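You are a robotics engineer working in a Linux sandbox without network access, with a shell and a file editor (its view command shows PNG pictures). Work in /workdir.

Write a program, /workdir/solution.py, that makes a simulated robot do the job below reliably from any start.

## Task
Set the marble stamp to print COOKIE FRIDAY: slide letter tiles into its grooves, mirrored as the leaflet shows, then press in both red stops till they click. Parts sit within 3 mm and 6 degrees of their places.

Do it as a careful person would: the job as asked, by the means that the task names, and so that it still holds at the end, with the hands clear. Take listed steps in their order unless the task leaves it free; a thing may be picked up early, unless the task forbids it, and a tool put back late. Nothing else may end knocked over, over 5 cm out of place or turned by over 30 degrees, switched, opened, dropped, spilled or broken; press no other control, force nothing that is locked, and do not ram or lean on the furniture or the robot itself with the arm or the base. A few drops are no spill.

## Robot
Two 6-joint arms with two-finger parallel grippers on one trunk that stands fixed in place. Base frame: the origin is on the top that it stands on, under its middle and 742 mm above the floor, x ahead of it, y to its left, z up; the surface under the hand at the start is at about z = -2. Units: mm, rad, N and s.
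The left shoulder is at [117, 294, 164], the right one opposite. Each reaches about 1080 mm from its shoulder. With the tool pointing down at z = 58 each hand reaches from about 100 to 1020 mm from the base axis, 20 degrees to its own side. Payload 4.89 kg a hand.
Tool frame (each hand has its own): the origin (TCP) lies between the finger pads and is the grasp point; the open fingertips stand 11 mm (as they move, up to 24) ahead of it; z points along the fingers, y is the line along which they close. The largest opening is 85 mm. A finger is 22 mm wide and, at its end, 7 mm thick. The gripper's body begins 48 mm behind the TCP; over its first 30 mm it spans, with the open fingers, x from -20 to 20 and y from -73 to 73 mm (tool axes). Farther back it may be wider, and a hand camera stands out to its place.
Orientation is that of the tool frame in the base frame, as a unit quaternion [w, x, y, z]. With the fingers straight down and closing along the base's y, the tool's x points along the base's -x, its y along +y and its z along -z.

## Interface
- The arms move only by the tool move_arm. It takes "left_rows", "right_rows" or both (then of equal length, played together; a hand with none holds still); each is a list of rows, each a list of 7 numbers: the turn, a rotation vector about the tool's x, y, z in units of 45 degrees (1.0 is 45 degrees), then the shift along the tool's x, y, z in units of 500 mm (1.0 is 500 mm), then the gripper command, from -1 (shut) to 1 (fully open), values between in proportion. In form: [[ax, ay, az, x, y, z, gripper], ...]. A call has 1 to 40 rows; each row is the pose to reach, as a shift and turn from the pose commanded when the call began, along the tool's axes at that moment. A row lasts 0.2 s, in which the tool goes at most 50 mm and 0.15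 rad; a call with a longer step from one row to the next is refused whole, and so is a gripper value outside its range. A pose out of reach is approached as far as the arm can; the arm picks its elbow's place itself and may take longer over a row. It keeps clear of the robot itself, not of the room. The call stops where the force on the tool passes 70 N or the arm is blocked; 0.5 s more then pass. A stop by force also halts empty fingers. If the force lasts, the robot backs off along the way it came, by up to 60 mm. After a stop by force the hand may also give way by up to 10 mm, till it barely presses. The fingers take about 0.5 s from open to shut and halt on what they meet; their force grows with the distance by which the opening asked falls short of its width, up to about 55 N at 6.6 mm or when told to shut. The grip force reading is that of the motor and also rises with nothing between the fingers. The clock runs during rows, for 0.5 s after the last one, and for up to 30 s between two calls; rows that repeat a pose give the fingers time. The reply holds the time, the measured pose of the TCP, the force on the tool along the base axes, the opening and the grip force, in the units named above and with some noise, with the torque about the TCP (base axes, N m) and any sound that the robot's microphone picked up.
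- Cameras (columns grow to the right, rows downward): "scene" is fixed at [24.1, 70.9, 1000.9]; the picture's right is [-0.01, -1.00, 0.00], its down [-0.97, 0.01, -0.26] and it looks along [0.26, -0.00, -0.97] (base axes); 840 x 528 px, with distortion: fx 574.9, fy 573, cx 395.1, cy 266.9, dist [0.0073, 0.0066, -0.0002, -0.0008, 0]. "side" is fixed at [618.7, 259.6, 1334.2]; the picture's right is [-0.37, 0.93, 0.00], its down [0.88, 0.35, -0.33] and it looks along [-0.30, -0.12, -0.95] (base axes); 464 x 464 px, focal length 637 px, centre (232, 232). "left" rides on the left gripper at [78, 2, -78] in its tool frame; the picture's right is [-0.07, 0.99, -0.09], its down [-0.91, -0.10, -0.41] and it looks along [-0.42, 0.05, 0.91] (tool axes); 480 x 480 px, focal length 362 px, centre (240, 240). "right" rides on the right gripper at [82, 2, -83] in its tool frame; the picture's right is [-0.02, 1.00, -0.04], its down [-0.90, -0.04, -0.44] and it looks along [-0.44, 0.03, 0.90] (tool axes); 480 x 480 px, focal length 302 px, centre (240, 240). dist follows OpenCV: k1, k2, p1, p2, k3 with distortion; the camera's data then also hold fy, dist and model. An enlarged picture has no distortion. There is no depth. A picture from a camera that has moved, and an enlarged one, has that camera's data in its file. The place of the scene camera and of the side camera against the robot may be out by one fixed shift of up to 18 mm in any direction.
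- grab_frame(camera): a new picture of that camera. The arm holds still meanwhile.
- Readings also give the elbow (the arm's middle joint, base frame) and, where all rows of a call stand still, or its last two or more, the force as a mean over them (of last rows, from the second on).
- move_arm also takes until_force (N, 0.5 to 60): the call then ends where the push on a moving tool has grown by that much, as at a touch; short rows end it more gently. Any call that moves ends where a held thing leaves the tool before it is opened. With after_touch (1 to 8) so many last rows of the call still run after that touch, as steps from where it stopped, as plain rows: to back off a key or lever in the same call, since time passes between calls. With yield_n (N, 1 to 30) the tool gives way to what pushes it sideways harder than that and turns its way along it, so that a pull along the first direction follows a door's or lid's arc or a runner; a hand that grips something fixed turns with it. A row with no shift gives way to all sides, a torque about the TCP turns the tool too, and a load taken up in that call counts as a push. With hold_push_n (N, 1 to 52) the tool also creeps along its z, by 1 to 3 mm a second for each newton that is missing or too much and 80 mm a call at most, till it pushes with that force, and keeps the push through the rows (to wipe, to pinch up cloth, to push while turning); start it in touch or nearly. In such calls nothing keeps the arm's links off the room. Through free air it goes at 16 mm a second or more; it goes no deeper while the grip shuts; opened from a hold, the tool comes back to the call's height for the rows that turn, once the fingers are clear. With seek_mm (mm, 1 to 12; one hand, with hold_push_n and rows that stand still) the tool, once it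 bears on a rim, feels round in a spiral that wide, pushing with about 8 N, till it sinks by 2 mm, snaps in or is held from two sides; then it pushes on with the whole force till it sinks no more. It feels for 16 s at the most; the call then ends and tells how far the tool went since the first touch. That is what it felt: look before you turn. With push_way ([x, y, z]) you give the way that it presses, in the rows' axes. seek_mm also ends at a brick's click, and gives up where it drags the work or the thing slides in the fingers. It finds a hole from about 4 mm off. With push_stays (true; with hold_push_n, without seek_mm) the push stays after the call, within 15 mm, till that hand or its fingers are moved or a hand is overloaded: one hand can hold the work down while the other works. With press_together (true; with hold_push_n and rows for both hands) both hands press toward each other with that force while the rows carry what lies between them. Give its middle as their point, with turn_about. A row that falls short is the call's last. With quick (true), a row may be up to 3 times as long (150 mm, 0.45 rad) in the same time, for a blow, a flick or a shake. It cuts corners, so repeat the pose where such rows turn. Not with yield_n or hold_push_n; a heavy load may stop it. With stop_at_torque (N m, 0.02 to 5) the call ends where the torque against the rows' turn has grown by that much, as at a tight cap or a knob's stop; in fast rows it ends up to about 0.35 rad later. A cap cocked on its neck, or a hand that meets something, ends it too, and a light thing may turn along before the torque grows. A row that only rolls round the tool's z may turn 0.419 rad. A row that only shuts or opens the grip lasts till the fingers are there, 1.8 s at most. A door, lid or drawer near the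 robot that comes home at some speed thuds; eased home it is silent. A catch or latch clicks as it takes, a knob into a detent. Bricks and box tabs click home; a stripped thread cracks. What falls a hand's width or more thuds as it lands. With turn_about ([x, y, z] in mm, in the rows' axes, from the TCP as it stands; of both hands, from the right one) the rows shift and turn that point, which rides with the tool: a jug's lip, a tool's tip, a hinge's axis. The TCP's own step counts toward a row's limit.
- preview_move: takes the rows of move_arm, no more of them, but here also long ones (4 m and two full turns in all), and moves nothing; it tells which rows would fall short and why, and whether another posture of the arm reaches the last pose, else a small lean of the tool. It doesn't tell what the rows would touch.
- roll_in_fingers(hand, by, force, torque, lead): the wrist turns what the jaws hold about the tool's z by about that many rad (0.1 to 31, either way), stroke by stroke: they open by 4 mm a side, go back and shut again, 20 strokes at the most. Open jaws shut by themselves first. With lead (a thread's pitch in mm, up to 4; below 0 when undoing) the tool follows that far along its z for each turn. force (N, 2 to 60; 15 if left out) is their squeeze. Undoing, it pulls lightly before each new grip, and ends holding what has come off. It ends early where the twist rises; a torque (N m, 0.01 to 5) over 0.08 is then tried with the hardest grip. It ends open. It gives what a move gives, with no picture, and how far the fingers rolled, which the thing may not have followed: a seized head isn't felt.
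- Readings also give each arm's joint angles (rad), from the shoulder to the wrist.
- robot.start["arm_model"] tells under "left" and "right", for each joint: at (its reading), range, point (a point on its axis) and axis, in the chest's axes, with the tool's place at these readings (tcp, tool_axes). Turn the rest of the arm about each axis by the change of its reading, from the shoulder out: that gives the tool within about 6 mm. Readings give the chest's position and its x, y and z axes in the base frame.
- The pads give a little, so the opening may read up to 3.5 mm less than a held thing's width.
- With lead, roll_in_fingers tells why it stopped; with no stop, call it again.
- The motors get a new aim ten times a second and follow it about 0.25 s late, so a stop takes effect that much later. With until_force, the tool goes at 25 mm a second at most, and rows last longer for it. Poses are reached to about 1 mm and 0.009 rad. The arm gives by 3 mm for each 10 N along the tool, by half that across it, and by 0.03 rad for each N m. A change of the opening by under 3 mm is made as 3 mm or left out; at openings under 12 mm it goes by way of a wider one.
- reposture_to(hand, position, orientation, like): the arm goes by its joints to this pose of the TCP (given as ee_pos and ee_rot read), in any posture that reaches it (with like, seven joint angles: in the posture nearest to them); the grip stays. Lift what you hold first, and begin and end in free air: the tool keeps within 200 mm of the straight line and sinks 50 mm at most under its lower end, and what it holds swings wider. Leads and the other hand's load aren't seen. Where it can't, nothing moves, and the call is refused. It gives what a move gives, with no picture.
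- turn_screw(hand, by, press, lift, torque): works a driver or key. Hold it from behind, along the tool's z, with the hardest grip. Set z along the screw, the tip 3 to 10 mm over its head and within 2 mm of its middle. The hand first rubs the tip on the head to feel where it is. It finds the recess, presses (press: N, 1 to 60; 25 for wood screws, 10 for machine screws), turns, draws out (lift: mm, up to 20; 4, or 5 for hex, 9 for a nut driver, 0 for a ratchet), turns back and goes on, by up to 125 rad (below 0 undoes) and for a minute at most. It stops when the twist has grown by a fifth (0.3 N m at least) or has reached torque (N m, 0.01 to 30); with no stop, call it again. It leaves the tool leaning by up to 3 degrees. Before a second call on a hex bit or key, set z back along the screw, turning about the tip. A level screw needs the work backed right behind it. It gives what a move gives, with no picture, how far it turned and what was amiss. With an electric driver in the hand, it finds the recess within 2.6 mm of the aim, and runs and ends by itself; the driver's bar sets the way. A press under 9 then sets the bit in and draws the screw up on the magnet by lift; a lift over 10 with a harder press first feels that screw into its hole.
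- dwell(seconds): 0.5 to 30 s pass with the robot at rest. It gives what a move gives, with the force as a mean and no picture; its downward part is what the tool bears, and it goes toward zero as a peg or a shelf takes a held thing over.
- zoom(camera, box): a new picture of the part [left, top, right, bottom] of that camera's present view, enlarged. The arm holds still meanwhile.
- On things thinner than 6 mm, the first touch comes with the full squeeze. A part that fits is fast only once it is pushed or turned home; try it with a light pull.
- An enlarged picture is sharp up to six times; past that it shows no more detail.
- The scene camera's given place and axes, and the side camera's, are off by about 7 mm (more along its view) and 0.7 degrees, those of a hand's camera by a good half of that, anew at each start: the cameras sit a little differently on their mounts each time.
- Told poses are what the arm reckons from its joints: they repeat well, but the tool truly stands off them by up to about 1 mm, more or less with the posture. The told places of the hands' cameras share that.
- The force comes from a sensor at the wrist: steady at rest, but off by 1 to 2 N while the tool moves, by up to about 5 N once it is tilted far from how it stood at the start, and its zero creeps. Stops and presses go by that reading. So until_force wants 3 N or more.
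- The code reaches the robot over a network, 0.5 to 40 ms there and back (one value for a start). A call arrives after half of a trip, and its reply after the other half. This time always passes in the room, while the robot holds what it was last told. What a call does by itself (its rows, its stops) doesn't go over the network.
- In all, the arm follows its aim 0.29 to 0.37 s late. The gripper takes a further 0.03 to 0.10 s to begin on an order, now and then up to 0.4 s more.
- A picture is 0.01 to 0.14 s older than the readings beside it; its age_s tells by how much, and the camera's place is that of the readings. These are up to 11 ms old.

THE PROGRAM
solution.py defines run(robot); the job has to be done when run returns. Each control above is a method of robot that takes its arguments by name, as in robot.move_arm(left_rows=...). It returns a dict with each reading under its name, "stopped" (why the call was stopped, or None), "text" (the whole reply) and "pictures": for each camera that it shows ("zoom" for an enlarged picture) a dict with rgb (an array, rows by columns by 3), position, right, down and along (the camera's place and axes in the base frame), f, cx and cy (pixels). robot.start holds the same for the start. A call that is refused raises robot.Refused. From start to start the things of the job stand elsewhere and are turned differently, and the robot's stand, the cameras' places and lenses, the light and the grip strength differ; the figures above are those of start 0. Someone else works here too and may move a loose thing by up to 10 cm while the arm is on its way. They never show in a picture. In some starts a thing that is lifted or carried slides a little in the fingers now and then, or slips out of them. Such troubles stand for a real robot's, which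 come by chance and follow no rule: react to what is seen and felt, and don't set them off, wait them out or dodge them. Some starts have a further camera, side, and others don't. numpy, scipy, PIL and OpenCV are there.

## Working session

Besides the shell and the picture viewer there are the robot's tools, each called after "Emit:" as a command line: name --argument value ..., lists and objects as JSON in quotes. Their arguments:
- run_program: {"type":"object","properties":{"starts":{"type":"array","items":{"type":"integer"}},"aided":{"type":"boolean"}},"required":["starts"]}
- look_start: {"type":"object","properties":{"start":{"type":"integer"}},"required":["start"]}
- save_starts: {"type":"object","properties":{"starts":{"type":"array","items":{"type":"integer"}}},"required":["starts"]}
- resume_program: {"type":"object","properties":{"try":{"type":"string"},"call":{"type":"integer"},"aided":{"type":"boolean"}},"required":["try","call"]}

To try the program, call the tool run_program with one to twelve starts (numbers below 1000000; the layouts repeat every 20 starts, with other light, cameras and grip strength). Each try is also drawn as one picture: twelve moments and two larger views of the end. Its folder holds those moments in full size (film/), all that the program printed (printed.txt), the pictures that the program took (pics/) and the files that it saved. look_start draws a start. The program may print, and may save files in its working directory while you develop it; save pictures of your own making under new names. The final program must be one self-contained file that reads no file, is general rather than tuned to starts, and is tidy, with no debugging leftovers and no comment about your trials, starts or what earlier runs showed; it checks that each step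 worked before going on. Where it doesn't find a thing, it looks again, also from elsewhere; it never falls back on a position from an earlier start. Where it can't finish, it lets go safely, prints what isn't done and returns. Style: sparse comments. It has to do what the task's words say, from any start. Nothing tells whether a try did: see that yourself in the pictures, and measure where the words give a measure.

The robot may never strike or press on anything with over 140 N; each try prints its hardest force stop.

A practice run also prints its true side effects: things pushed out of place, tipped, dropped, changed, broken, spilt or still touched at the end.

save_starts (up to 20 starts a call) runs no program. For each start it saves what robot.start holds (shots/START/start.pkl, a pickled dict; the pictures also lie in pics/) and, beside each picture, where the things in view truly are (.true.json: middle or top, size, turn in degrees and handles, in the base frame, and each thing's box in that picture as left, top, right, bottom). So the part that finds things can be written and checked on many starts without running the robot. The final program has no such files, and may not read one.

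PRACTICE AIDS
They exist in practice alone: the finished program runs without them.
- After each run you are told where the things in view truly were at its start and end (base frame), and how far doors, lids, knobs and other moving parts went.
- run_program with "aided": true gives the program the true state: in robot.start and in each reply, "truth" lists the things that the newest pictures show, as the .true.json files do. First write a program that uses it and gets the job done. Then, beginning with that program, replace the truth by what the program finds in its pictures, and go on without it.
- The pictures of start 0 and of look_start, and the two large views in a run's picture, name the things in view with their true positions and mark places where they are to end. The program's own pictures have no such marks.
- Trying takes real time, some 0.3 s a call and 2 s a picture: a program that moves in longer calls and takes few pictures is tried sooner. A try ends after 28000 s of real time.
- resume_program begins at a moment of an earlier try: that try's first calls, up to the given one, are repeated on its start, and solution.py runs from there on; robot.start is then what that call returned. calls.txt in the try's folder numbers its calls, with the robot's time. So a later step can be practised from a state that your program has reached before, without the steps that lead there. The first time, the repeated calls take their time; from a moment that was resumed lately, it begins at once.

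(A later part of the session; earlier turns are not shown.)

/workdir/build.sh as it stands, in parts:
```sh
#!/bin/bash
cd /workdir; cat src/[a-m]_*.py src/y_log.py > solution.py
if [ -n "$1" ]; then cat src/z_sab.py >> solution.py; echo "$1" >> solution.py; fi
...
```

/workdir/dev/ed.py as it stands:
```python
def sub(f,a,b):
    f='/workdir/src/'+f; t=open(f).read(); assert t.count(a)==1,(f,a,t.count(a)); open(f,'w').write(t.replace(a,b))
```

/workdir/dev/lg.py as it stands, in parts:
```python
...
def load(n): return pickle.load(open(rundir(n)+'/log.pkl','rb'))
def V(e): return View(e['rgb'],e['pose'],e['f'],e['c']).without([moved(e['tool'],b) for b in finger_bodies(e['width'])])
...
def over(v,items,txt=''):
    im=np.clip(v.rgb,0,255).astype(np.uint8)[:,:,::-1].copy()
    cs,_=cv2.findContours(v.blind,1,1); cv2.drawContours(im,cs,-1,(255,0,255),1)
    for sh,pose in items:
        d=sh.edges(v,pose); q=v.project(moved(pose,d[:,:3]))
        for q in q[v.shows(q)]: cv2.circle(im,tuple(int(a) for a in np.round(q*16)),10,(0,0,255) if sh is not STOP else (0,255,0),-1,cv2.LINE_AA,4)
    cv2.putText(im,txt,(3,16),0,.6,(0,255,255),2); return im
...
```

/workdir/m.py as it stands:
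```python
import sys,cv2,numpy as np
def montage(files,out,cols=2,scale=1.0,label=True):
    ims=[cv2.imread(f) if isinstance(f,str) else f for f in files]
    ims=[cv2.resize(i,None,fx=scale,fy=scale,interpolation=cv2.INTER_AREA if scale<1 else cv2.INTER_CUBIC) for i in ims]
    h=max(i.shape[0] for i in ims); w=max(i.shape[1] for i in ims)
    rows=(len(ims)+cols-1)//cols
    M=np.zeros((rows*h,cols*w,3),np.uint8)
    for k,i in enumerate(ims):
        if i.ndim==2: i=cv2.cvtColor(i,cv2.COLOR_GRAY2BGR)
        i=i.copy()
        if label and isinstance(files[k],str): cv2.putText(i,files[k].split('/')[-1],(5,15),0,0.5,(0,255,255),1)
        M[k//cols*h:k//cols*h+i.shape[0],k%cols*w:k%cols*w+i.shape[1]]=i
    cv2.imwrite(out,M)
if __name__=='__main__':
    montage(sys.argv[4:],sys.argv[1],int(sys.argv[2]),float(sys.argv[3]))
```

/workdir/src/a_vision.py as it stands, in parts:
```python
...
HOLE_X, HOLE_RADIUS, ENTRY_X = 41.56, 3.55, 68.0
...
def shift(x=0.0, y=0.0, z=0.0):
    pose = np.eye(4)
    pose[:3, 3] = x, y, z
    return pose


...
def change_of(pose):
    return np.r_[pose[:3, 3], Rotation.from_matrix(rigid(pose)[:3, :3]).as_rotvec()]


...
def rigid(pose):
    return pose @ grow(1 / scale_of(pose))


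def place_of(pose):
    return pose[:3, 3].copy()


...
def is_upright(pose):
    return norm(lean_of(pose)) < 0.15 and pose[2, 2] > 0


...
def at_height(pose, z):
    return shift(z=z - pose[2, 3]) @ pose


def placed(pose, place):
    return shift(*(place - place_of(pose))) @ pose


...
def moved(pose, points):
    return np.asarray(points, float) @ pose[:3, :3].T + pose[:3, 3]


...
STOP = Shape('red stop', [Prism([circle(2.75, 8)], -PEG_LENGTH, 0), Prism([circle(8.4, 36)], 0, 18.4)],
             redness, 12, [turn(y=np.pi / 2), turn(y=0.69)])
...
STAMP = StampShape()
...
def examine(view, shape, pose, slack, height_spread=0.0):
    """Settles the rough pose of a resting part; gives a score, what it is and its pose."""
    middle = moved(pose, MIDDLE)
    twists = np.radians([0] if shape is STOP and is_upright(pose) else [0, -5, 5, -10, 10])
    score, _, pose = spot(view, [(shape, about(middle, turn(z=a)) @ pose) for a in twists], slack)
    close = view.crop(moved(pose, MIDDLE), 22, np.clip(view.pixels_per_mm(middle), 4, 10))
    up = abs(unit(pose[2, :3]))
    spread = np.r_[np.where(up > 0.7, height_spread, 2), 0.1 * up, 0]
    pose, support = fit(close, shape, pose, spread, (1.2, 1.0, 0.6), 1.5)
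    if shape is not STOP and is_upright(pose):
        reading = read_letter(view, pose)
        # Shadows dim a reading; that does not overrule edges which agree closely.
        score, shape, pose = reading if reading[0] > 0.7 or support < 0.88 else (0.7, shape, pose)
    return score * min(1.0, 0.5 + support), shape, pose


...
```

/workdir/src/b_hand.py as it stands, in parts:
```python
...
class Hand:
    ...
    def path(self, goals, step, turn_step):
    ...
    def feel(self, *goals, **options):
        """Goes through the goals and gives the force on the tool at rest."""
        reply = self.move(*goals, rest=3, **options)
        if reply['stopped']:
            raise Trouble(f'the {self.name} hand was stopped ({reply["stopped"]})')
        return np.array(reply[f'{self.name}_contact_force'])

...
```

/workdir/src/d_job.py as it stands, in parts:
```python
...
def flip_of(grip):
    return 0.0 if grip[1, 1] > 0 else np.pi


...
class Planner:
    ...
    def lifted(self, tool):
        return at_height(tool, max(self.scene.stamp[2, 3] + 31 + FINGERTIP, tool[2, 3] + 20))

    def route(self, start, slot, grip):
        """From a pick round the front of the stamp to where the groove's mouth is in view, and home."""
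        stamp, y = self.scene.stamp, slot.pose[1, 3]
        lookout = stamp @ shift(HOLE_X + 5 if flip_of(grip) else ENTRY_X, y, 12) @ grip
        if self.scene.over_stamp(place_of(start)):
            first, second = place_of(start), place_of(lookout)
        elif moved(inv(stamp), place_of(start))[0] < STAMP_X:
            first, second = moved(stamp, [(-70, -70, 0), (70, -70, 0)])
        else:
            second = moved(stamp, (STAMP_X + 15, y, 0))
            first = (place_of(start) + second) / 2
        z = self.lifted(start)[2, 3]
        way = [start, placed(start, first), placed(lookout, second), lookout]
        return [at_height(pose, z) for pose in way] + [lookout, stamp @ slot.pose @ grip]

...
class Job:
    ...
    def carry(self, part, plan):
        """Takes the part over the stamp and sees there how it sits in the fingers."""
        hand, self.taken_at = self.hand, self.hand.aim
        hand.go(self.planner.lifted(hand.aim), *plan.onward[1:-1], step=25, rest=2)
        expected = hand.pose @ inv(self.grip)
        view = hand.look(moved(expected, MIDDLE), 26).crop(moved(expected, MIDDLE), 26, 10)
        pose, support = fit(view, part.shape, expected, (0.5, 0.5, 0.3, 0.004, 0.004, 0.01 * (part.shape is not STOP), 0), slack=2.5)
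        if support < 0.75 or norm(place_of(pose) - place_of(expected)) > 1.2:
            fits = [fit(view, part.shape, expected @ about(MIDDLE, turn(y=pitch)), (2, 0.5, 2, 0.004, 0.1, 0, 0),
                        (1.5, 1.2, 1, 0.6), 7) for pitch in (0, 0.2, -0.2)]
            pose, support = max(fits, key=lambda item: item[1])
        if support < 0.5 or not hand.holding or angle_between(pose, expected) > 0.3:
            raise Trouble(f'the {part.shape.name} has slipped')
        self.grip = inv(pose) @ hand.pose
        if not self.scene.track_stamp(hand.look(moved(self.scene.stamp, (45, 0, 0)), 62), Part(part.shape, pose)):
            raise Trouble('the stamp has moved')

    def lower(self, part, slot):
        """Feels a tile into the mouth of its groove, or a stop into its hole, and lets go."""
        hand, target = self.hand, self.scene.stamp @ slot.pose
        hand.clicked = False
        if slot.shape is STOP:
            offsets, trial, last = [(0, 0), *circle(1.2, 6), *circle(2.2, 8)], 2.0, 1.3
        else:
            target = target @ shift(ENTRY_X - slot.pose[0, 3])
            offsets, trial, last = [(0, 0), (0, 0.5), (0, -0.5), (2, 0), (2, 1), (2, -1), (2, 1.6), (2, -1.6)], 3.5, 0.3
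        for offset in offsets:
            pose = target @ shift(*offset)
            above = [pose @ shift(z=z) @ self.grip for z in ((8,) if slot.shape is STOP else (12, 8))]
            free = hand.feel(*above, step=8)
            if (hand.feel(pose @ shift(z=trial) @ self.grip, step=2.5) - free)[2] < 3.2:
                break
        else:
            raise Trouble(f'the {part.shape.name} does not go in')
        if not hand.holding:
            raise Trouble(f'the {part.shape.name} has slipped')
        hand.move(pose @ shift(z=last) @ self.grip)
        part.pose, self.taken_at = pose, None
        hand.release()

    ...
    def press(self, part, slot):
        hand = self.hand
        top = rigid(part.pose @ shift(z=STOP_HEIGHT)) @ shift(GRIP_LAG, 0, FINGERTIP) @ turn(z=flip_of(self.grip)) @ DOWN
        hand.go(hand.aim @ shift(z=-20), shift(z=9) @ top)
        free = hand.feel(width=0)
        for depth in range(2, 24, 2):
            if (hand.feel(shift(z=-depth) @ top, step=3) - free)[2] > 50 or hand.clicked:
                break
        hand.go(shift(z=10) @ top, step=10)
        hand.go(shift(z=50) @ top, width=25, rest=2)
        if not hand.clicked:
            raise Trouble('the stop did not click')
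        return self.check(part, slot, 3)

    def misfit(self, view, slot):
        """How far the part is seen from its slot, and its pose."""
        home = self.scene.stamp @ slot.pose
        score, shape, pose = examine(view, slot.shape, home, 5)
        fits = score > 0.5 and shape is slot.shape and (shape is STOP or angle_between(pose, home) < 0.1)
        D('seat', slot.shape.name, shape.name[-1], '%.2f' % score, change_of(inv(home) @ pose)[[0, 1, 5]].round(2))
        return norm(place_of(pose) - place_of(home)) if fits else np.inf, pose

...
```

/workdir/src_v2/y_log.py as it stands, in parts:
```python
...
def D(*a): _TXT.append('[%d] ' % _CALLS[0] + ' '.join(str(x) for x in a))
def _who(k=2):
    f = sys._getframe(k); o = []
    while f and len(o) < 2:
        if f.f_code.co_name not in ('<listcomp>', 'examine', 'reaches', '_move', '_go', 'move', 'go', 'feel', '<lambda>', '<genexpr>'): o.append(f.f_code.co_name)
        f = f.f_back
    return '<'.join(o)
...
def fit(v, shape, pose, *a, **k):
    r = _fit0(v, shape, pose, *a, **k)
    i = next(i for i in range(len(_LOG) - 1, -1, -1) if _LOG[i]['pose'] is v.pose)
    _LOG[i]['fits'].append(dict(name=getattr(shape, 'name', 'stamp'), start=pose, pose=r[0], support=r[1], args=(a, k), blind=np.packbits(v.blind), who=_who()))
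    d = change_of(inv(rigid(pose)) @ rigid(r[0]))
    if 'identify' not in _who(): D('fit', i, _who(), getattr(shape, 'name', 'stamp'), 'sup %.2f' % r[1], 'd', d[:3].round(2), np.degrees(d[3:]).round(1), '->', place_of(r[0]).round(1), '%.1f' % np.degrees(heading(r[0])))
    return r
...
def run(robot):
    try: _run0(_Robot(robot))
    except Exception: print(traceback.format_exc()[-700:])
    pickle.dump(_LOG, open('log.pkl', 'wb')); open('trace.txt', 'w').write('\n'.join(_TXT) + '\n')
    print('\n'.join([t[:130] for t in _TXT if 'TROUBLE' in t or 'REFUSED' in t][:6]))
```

View /workdir/v/a.png

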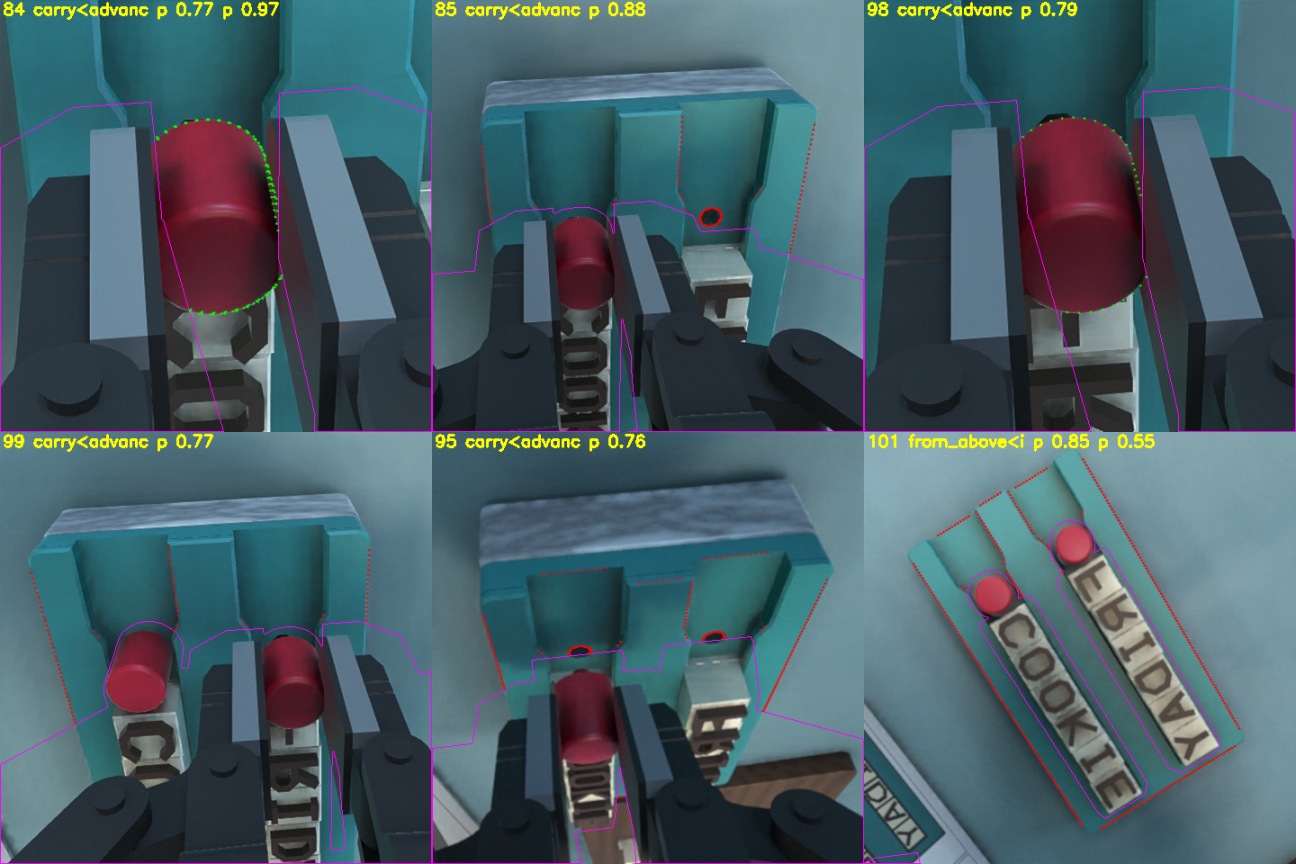

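```bash
cd /workdir && awk '/=== fill tile A/{f=1} /=== fill tile D/{f=0} f' runs/018_start13/trace.txt | grep -v "ranged" | cut -c1-180; for s in 13 8 14 2; do echo == $s; grep " fit [0-9]* carry<" runs/018_start$s/trace.txt | cut -d' ' -f3,6- | sed 's/->.*//' | tr -s ' ' | tr '\n' ';' ; echo; done
```

```text
[213] === fill tile A
[214] mv l park<make_way t 314.4 [445.  285.8 470. ] e [-0.3  -0.13  0.3 ] [ 4. -2. -2.] F [-0.2, 0.1, -0.1] M [-0.02, -0.04, -0.02] w 26.0  
[215] short choose<advance right hand would fall short: row 5, 6, 7 (row 5: the arm would meet the other arm; short by 44.0 mm and 0.052 rad; another posture of the arm reaches the
[216] short choose<advance right hand would fall short: row 5, 6, 7 (row 5: the arm would meet the other arm; short by 40.0 mm and 0.052 rad; another posture of the arm reaches the
[217] short choose<advance right hand would fall short: row 5, 6 (row 5: the arm would meet the other arm; short by 36.0 mm and 0.052 rad; another posture of the arm reaches the la
[218] short choose<advance right hand would fall short: row 7, 8 (row 7: the arm would meet the other arm; short by 35.0 mm and 0.192 rad; another posture of the arm reaches the la
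[219] short choose<advance right hand would fall short: row 5, 6 (row 5: the arm would meet the other arm; short by 31.0 mm and 0.035 rad; another posture of the arm reaches the la
[220] short choose<advance right hand would fall short: row 7, 8, 9 (row 7: the arm would meet the other arm; short by 41.0 mm and 0.227 rad; another posture of the arm reaches the
[221] short choose<advance right hand would fall short: row 7, 8 (row 7: the arm would meet the other arm; short by 32.0 mm and 0.175 rad; another posture of the arm reaches the la
[222] short choose<advance right hand would fall short: row 7, 8, 9 (row 7: the arm would meet the other arm; short by 44.0 mm and 0.244 rad; another posture of the arm reaches the
[223] mv l fold<make_way t 316.8 [140.  285.8 550. ] e [-0.3   0.27  0.  ] [2. 0. 0.] F [0.3, -0.2, -0.2] M [0.03, 0.02, 0.0] w 26.0  
[224] mv l fold<make_way t 318.4 [ 96.8 268.2 700. ] e [-0.97  0.12  0.1 ] [-3. -4. -1.] F [0.3, 0.3, -0.4] M [-0.03, 0.04, 0.0] w 26.0  
[225] mv l fold<make_way t 319.6 [ 88.4 220.7 715. ] e [-0.2   0.04  0.3 ] [-3. -1.  4.] F [-0.1, -0.2, 0.4] M [0.04, -0.01, -0.01] w 26.0  
[226] mv l fold<make_way t 320.9 [ 26.8 189.7 715. ] e [ 0.66 -0.21  0.2 ] [3. 1. 1.] F [0.6, -0.4, -0.1] M [0.07, 0.07, -0.01] w 26.0  
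[227] plan seatings right cost 0.5 [-4.8  0.  31.8] True lean 0.00
[228] mv r take<advance t 326.8 [223.  391.1  70.5] e [ 0.05 -0.08  0.07] [ 4. -0. -2.] F [0.5, -0.3, 0.2] M [0.02, 0.08, -0.03] w 26.0  
[229] fit 53 confirm<take tile A sup 0.99 d [0.55 0.   0.67] [0.  0.  0.6] -> [221.  387.8  10.2] -128.2
[229] exam confirm<take tile A 0.93 [221.   387.79  10.16] yaw -128.15 s 1.0381 lean [0. 0.]
[230] mv r take<advance t 329.3 [224.1 391.7  43.1] e [-0.34 -0.63  0.74] [ 3. -1.  1.] F [0.7, -0.1, 0.2] M [-0.02, 0.06, -0.01] w 26.0  
[231] mv r close<take t 330.5 [224.1 391.7  43.1] e [-0.34 -0.63  0.74] [ 3. -1.  1.] F [0.8, -0.1, 0.7] M [-0.02, 0.07, -0.01] w 19.1  
[232] mv r carry<advance t 335.4 [301.3 114.2  79.6] e [ 0.32 -0.52  0.44] [-3. -0. -1.] F [0.8, -0.4, 0.1] M [0.03, 0.09, -0.02] w 19.1  
[233] fit 54 carry<advance tile A sup 0.92 d [-0.21 -0.34  0.35] [-0.  -0.3 -0.1] -> [302.1 109.2  46.6] -82.1
[234] fit 55 track_stamp<carry stamp sup 0.71 d [-2.1   0.22  0.  ] [ 0.   0.  -0.2] -> [317.2 162.4  34.2] -82.2
[235] mv r lower<advance t 337.6 [304.5  94.   68.9] e [ 0.2  -0.43  0.23] [-3.  4. -1.] F [1.0, 0.3, 0.2] M [-0.08, 0.15, -0.02] w 19.1  
[236] mv r lower<advance t 339.2 [304.5  94.   64.3] e [ 0.4  -0.41  0.76] [-3.  4. -1.] F [1.1, -0.3, -0.3] M [0.01, 0.17, 0.0] w 19.1  
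[237] mv r lower<advance t 340.0 [304.5  94.   60.9] e [-0.11 -0.38  0.34] [-3.  4. -1.] F [0.7, 0.0, 1.1] M [-0.04, 0.11, -0.01] w 19.1  
[238] mv r release<lower t 341.3 [304.5  94.   60.9] e [ 0.05 -0.05  0.64] [ 0. -1. -1.] F [0.6, -0.1, -0.1] M [0.0, 0.07, -0.02] w 26.0  
[239] mv r advance<fill t 342.1 [305.4  85.4  61. ] e [-0.02 -0.31  0.45] [ 0. -6. -3.] F [0.7, 0.2, 0.0] M [-0.05, 0.1, -0.03] w 26.0  
[240] mv r close<advance t 343.4 [305.4  85.4  61. ] e [ 0.16 -0.18  0.05] [-3.  3. -3.] F [1.4, 0.1, 0.9] M [-0.01, 0.18, -0.01] w 19.1  
[241] mv r slide<advance t 345.6 [302.9 103.7  60.4] e [ 0.63 -0.94 -0.53] [-2.  1. -3.] F [0.4, -1.0, 2.8] M [0.06, 0.04, -0.02] w 19.1  
[242] fit 56 track_stamp<slide stamp sup 0.90 d [-0.56 -0.27  0.  ] [0.  0.  0.5] -> [316.8 162.9  34.2] -81.7
[243] mv r slide<advance t 349.3 [288.4 204.1  60.4] e [ 0.94 -0.36 -0.33] [-2.  4.  4.] F [1.4, -2.8, 4.1] M [0.06, 0.0, -0.02] w 19.1  
[244] mv r release<slide t 351.0 [288.4 204.1  60.4] e [ 1.02 -0.25 -0.33] [-5.  4.  5.] F [0.6, -0.6, 0.1] M [0.06, 0.06, -0.04] w 26.0  
[245] mv r slide<advance t 352.4 [288.4 204.1 120.4] e [ 0.16 -0.58  0.37] [ 0.  0. -2.] F [1.2, -0.2, -0.4] M [0.01, 0.15, -0.03] w 26.0  
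[246] fit 57 track_stamp<check stamp sup 0.70 d [-4.29 -0.23  0.  ] [ 0.   0.  -0.2] -> [316.  167.1  34.2] -81.8
[246] fit 57 misfit<check tile A sup 0.68 d [-0.34  0.22  0.  ] [0.  0.  1.7] -> [288.  207.1  28. ] -80.1
[246] exam misfit<check tile A 0.94 [288.05 207.06  27.97] yaw -80.10 s 1.0381 lean [0. 0.]
[246] seat tile A A 0.94 [4.55 0.16 0.03]
[247] mv r park<make_way t 356.6 [ 445.  -286.3  470. ] e [ 0.4  -0.05  0.  ] [-6.  4.  0.] F [1.0, -0.2, -0.2] M [-0.02, 0.12, -0.01] w 26.0  
[248] mv l park<make_way t 357.9 [ 88.4 220.7 715. ] e [-0.32  0.53 -0.1 ] [ 4. -1.  2.] F [0.0, 0.0, -0.4] M [0.02, -0.02, 0.01] w 26.0  
[249] mv l park<make_way t 359.2 [ 96.8 268.2 700. ] e [-0.12  0.17 -0.1 ] [3. 6. 1.] F [0.5, -0.6, 0.4] M [0.1, 0.04, -0.01] w 26.0  
[250] mv l park<make_way t 360.6 [140.  285.8 550. ] e [-0.5  -0.53 -0.2 ] [0. 6. 0.] F [0.0, -0.3, 0.3] M [0.06, -0.01, 0.0] w 26.0  
[251] mv l park<make_way t 362.9 [445.  285.8 470. ] e [-1.2  -0.53  0.4 ] [0. 6. 0.] F [-0.1, -0.2, 0.5] M [0.04, -0.02, 0.0] w 26.0  
[253] mv l from_above<check t 366.1 [362.6 120.1 214.8] e [-0.22  0.38  0.51] [-2.  3.  1.] F [0.1, 0.3, 0.7] M [-0.01, -0.03, -0.01] w 85.1  
[254] fit 58 track_stamp<check stamp sup 0.77 d [5.8 0.3 0. ] [ 0.   0.  -0.1] -> [317.1 161.4  34.2] -81.9
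[254] fit 58 misfit<check tile A sup 0.74 d [ 0.07 -0.14  0.  ] [0.  0.  0.1] -> [287.9 206.3  28. ] -81.8
[254] exam misfit<check tile A 0.96 [287.9  206.27  27.97] yaw -81.82 s 1.0381 lean [0. 0.]
[254] seat tile A A 0.96 [-0.27 -0.42  0.  ]
== 13
19 E sup 0.85 d [-0.01 0.53 0.23] [ 0. 0.1 -0. ] ;24 I sup 0.89 d [0.7 0.1 0.12] [-0. 0.1 0. ] ;29 K sup 0.95 d [-0.25 -0.51 0.13] [ 0.1 -0.3 0.2] ;34 O sup 0.91 d [-0.2 0.43 0.03] [-0.1 0.1 0.1] ;39 O sup 0.99 d [-0.19 0.57 0.21] [-0. 0.1 -0. ] ;44 C sup 0.86 d [-0.58 0.54 -0.1 ] [-0.1 -0. 0.1] ;49 Y sup 0.81 d [0.57 0.06 0.14] [ 0. 0.1 -0.1] ;54 A sup 0.92 d [-0.21 -0.34 0.35] [-0. -0.3 -0.1] ;60 D sup 0.93 d [-0.38 -0.65 0.17] [ 0. -0.1 0. ] ;65 I sup 0.97 d [-0.16 0.08 0.11] [-0. 0.2 -0. ] ;70 R sup 0.82 d [0.14 0.49 0.24] [-0. 0.1 0.2] ;75 F sup 0.93 d [ 0.11 -0.52 -0.08] [ 0.1 -0.2 0.1] ;80 stop sup 0.93 d [-0.8 -0.31 0.28] [ 0. -0. 0.] ;84 stop sup 0.96 d [-0.37 -0.5 0.14] [ 0. -0. 0.] ;
== 8
19 E sup 0.99 d [-0.07 -0.47 -0.08] [ 0. -0. 0.1] ;24 I sup 0.98 d [-0.4 -0.24 0.23] [ 0. -0.2 0.2] ;29 K sup 0.96 d [0.67 0.05 0.37] [ 0. 0.1 -0.2] ;39 O sup 0.92 d [-0.3 0.45 -0.03] [-0.1 0. 0. ] ;44 O sup 0.94 d [ 0.88 0.23 -0.21] [-0. -0. -0.1] ;49 C sup 0.92 d [-0.25 0.21 -0.02] [-0. 0. 0.] ;54 Y sup 0.91 d [ 0.42 -0.35 0.01] [ 0. -0.2 0.2] ;59 A sup 0.85 d [ 0.48 -0.08 0.08] [ 0. 0. -0.] ;64 D sup 0.98 d [-0.07 -0.04 -0.02] [ 0. 0. -0.1] ;69 I sup 0.90 d [ 0.02 0.48 -0.03] [-0. 0.1 0. ] ;74 R sup 0.93 d [0.03 0.59 0. ] [-0.1 -0. 0.1] ;79 F sup 0.99 d [-0.91 -0.33 0.26] [ 0. -0.2 0. ] ;84 stop sup 1.00 d [-0.32 -0.21 0.04] [ 0. -0. -0.] ;88 stop sup 1.00 d [-0.45 -0.33 0.15] [ 0. -0. 0.] ;
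== 14
17 E sup 0.96 d [-0.88 0.08 0.24] [-0. -0. -0.] ;22 I sup 1.00 d [ 0.09 -0.31 -0.06] [0. 0.1 0. ] ;27 K sup 0.93 d [ 0.27 0.06 -0.15] [ 0. -0. 0.] ;32 O sup 0.88 d [ 0.01 0.15 -0.05] [-0. 0. 0.] ;49 O sup 0.97 d [-0.27 0.49 0.14] [-0. -0. 0.] ;54 C sup 0.89 d [-0.7 -0.26 -0.21] [ 0. -0. 0.] ;73 Y sup 0.96 d [ 0.14 -0.5 -0.07] [ 0.1 0.1 -0.1] ;78 A sup 0.86 d [-0.53 -0.44 -0.18] [ 0. 0. -0.] ;83 D sup 0.88 d [-0.02 -0.01 -0.11] [-0. 0.1 0.1] ;88 I sup 1.00 d [-0.3 0.23 0.07] [-0. -0.1 -0. ] ;93 R sup 0.90 d [-0.58 0.44 0.17] [-0. -0.1 -0.1] ;98 F sup 0.90 d [-0.33 -0.01 -0.02] [-0. -0.1 -0.1] ;103 stop sup 0.96 d [-0.01 -0.07 -0.05] [-0. 0. 0.] ;107 stop sup 1.00 d [-0.39 -0.01 0.03] [-0. 0. 0.] ;
== 2
19 E sup 0.71 d [0.89 0.14 0.24] [-0. 0. -0.1] ;19 E sup 0.73 d [0.02 0.17 2.71] [ 0. -6.3 -0. ] ;19 E sup 0.72 d [-0.05 0.17 2.88] [-0. -3.6 0. ] ;19 E sup 0.75 d [-0.04 0.17 2.21] [ 0. 3.9 -0. ] ;24 I sup 0.90 d [ 0.34 -0.71 0.07] [ 0. 0.1 -0. ] ;29 K sup 0.93 d [ 0.15 -0.09 0.15] [ 0. 0.1 -0. ] ;34 O sup 0.93 d [ 0.25 -0.39 0.07] [-0. -0.2 -0. ] ;44 O sup 0.96 d [ 0.19 1.06 -0.01] [-0.1 -0. -0.1] ;49 C sup 0.91 d [-0.44 -0.92 -0.14] [ 0.1 -0. -0.2] ;54 Y sup 0.88 d [-0.32 -0.82 -0.02] [ 0. 0.1 -0.2] ;59 A sup 0.94 d [-0.08 -0.56 0.06] [ 0.1 0.1 -0.1] ;64 D sup 0.85 d [-0.14 -0.23 0.21] [-0. -0.2 -0. ] ;69 I sup 0.93 d [-0.42 -0.69 -0.06] [ 0. 0.1 -0.1] ;74 R sup 0.92 d [ 0.1 -0.76 0.04] [ 0.1 0. -0.1] ;79 F sup 0.92 d [-0.66 0.72 -0.09] [-0.1 -0. 0. ] ;84 stop sup 0.73 d [ 0.34 1.08 -0.2 ] [-0. 0. 0.] ;84 stop sup 0.70 d [-0.52 1. -1.78] [-0.1 -1.9 0. ] ;84 stop sup 0.77 d [ 1.95 1. -0.12] [-0. -8.7 0. ] ;84 stop sup 0.97 d [-2.61 1.12 -2.37] [-0. 0.7 0. ] ;94 stop sup 1.00 d [-0.04 0.04 0.17] [0. 0. 0.] ;98 stop sup 0.79 d [ 0.42 1.01 -0.18] [-0. 0. 0.] ;
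```

```bash
cd /workdir && cat > dev/t7.py <<'EOF'
import sys; sys.path.insert(0,'dev')
from lg import *
ims=[]
for run in ('18/13','18/8','18/14','18/2'):
    L=load(run); R=[(i,e,f) for i,e in enumerate(L) for f in e['fits'] if f['name']=='stamp' and 'track' in f['who']]
    P=np.array([place_of(f['pose']) for _,_,f in R]); med=np.median(P,0); ref=placed(rigid(R[0][2]['pose']),med)
    d=np.array([moved(inv(ref),p)[:2] for p in P])
    print(run,' '.join('%s%.1f'%(e['who'][1],x[0]) for (i,e,f),x in zip(R,d)),'| y std %.2f'%d[:,1].std())
    for k in np.argsort(-abs(d[:,0]))[:3]:
        i,e,f=R[k]; v=V(e); v.blind=np.unpackbits(f['blind']).reshape(v.blind.shape)
        ims.append(over(v,[(STAMP,f['pose'])],'%s %d %s %.1f'%(run,i,e['who'][:6],d[k,0])))
montage(ims,'v/a.png',4,.8)
EOF
OMP_NUM_THREADS=1 python3 dev/t7.py
```

```text
18/13 a1.1 l1.2 h1.0 a0.7 l0.6 h0.3 a-1.3 l-1.3 h-0.9 a0.7 l1.0 h0.6 a0.8 l1.0 h0.3 a0.4 l1.0 h0.5 a0.5 l0.6 h0.6 a-1.5 l-2.1 h-6.3 r-0.5 a-1.5 l-1.7 h-0.9 a0.4 l0.6 h-0.1 a0.2 l0.2 h-0.2 a-2.3 l-2.3 h-1.9 a-2.0 h-1.8 a-1.8 h-1.3 r-1.3 | y std 0.88
18/8 a0.4 l0.6 h0.2 a0.2 l0.4 h0.2 a0.6 l0.5 h-0.1 i-1.9 a0.5 l0.7 h0.3 a-0.9 l-0.6 h-1.0 a0.5 l0.1 h0.1 a-0.3 l-0.2 h-0.3 a0.4 l0.1 h-0.5 a0.2 l0.1 h-0.3 a0.3 l0.4 h0.2 a0.2 l0.4 h-0.1 a-0.6 l-0.8 h-0.4 a-0.3 h-0.4 a-0.9 h-1.0 r-1.2 r-0.7 | y std 0.45
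18/14 a0.2 l0.3 h0.5 a-0.2 l-0.1 h-0.0 a0.3 l0.2 h0.5 a0.2 l0.2 h0.3 a-0.1 l-0.1 h0.1 a0.0 l0.3 h0.1 a0.1 l0.3 h0.0 a-0.2 l-0.0 h-0.0 a-0.1 l-0.1 h0.3 a0.0 l-0.4 h-0.1 a-0.0 l-0.2 h-0.1 a-0.0 l-0.1 h-0.1 a-0.3 h-0.4 a0.2 h0.3 r-0.4 | y std 0.73
18/2 a2.4 l2.7 h1.7 a0.8 l1.2 h0.7 a1.7 l1.8 h1.0 a-0.3 l-0.3 h0.1 i2.3 a-0.6 l-0.7 h-0.2 a0.3 l0.4 h0.2 a0.5 l0.7 h1.1 a0.2 l0.5 h0.2 a-1.0 l-1.2 h-0.7 a-0.5 l-0.5 h-0.5 a-0.5 l-0.5 h-0.7 a0.1 l0.4 h-0.4 a-1.8 i0.9 a-2.3 h-1.4 a-1.1 h-0.5 r-0.6 | y std 1.08
```

View /workdir/v/a.png

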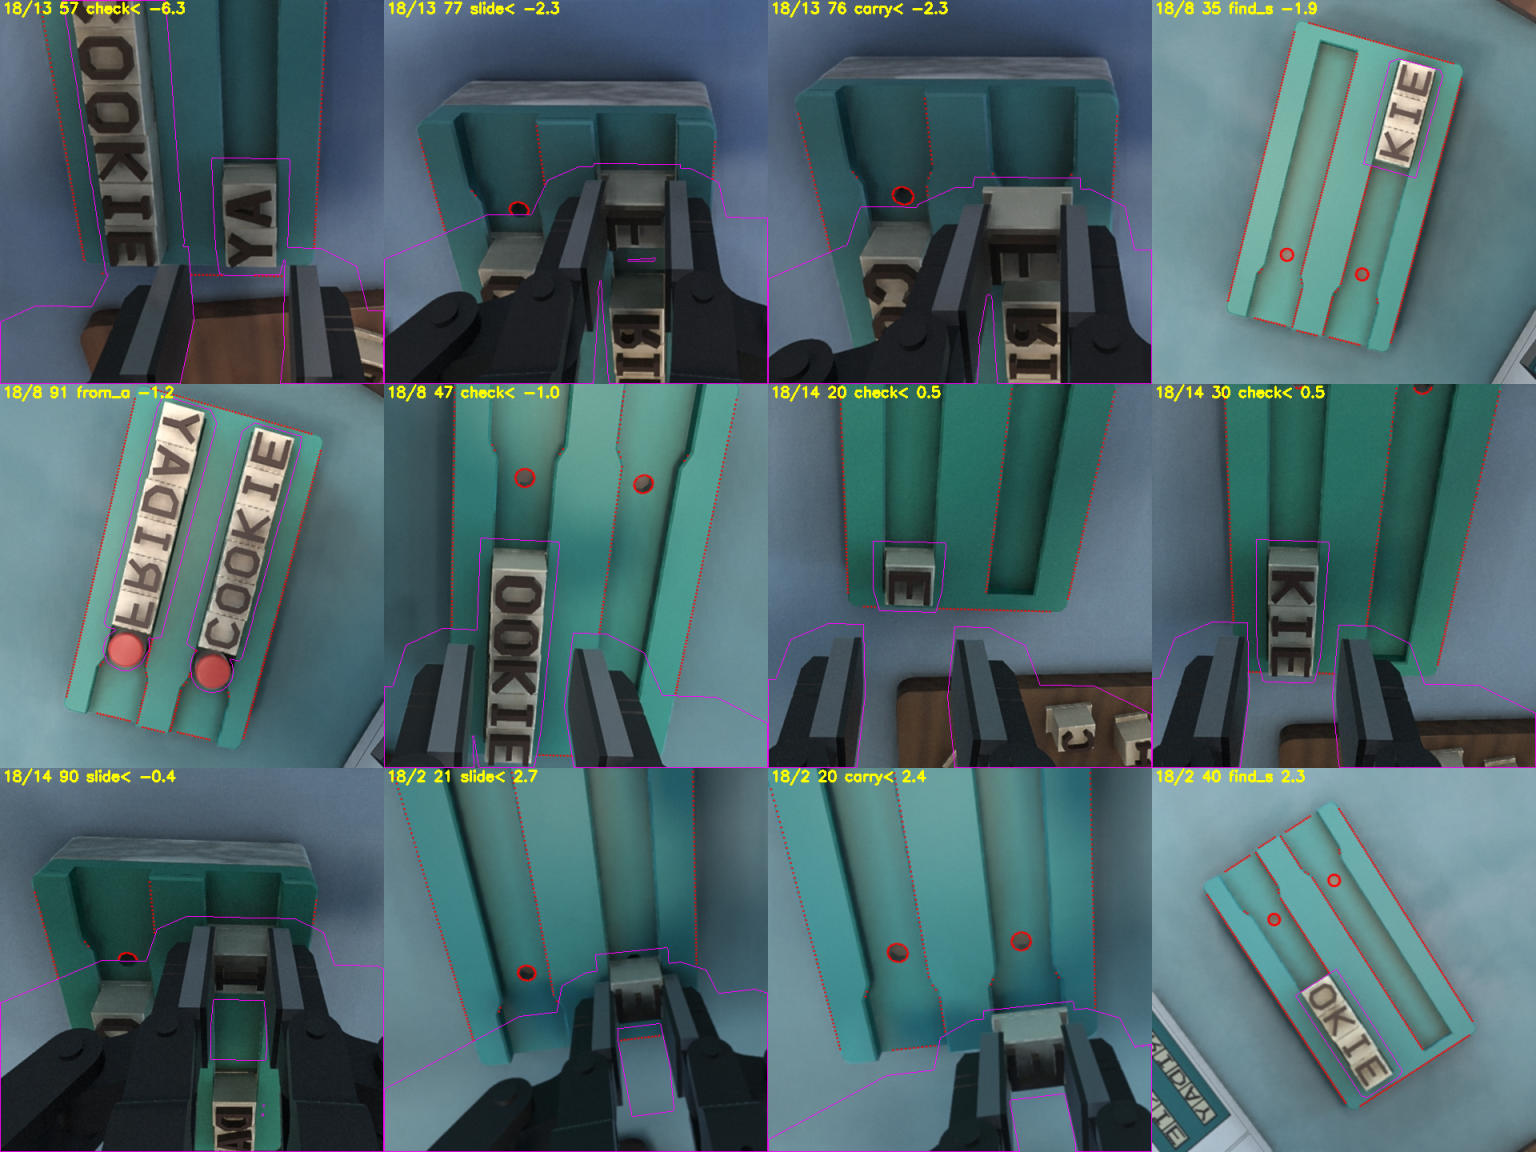

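```bash
cd /workdir && PYTHONPATH=dev python3 - <<'EOF'
from ed import sub
sub('d_job.py', '''        lookout = stamp @ shift(HOLE_X + 5 if flip_of(grip) else ENTRY_X, y, 12) @ grip
''', '''        x, z = (ENTRY_X, 12) if not flip_of(grip) else (HOLE_X - 3, 24) if slot.shape is STOP else (HOLE_X + 5, 12)
        lookout = stamp @ shift(x, y, z) @ grip
''')
sub('d_job.py', '''        z = self.lifted(start)[2, 3]
        way = [start, placed(start, first), placed(lookout, second), lookout]
        return [at_height(pose, z) for pose in way] + ''', '''        way = [start, placed(start, first), placed(lookout, second), lookout]
        return [at_height(pose, self.lifted(start)[2, 3]) for pose in way] + ''')
sub('d_job.py', '''((8,) if slot.shape is STOP else (12, 8))''', '''(26 if slot.shape is STOP else 12, 8)''')
sub('d_job.py', '''        for depth in range(2, 24, 2):
            if (hand.feel(shift(z=-depth) @ top, step=3) - free)[2] > 50 or hand.clicked:
                break
''', '''        goal = shift(z=-2) @ top
        for _ in range(14):
            force = hand.feel(goal, step=3) - free
            if hand.clicked or force[2] > 54:
                break
            goal = shift(*0.15 * force[:2], -2.5) @ goal
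''')
sub('d_job.py', '''        if support < 0.75 or norm(place_of(pose) - place_of(expected)) > 1.2:''',
'''        if support < 0.6 or norm(change_of(inv(expected) @ pose)[[0, 2]]) > 1.3:''')
sub('d_job.py', '''        score, shape, pose = examine(view, slot.shape, home, 5)
''', '''        score, shape, pose = max((examine(view, slot.shape, home, slack) for slack in (1, 5)), key=lambda item: item[0])
''')
sub('a_vision.py', '''[0] if shape is STOP and is_upright(pose) else''', '''[0] if slack < 2 or shape is STOP and is_upright(pose) else''')
sub('y_log.py', '''    if 'identify' not in _who(): D('fit',''', '''    if 'identify' not in _who() and 'ranged' not in _who(): D('fit',''')
sub('y_log.py', '''    print('\\n'.join([t[:130]''', '''    n = [sum(' fit %d carry<' % i in t for t in _TXT) for i in range(len(_LOG))]
    if max(n, default=0) > 1: print('wide fits', [i for i in range(len(n)) if n[i] > 1])
    print('\\n'.join([t[:130]''')
EOF
./build.sh
```

```text
(no output)
```

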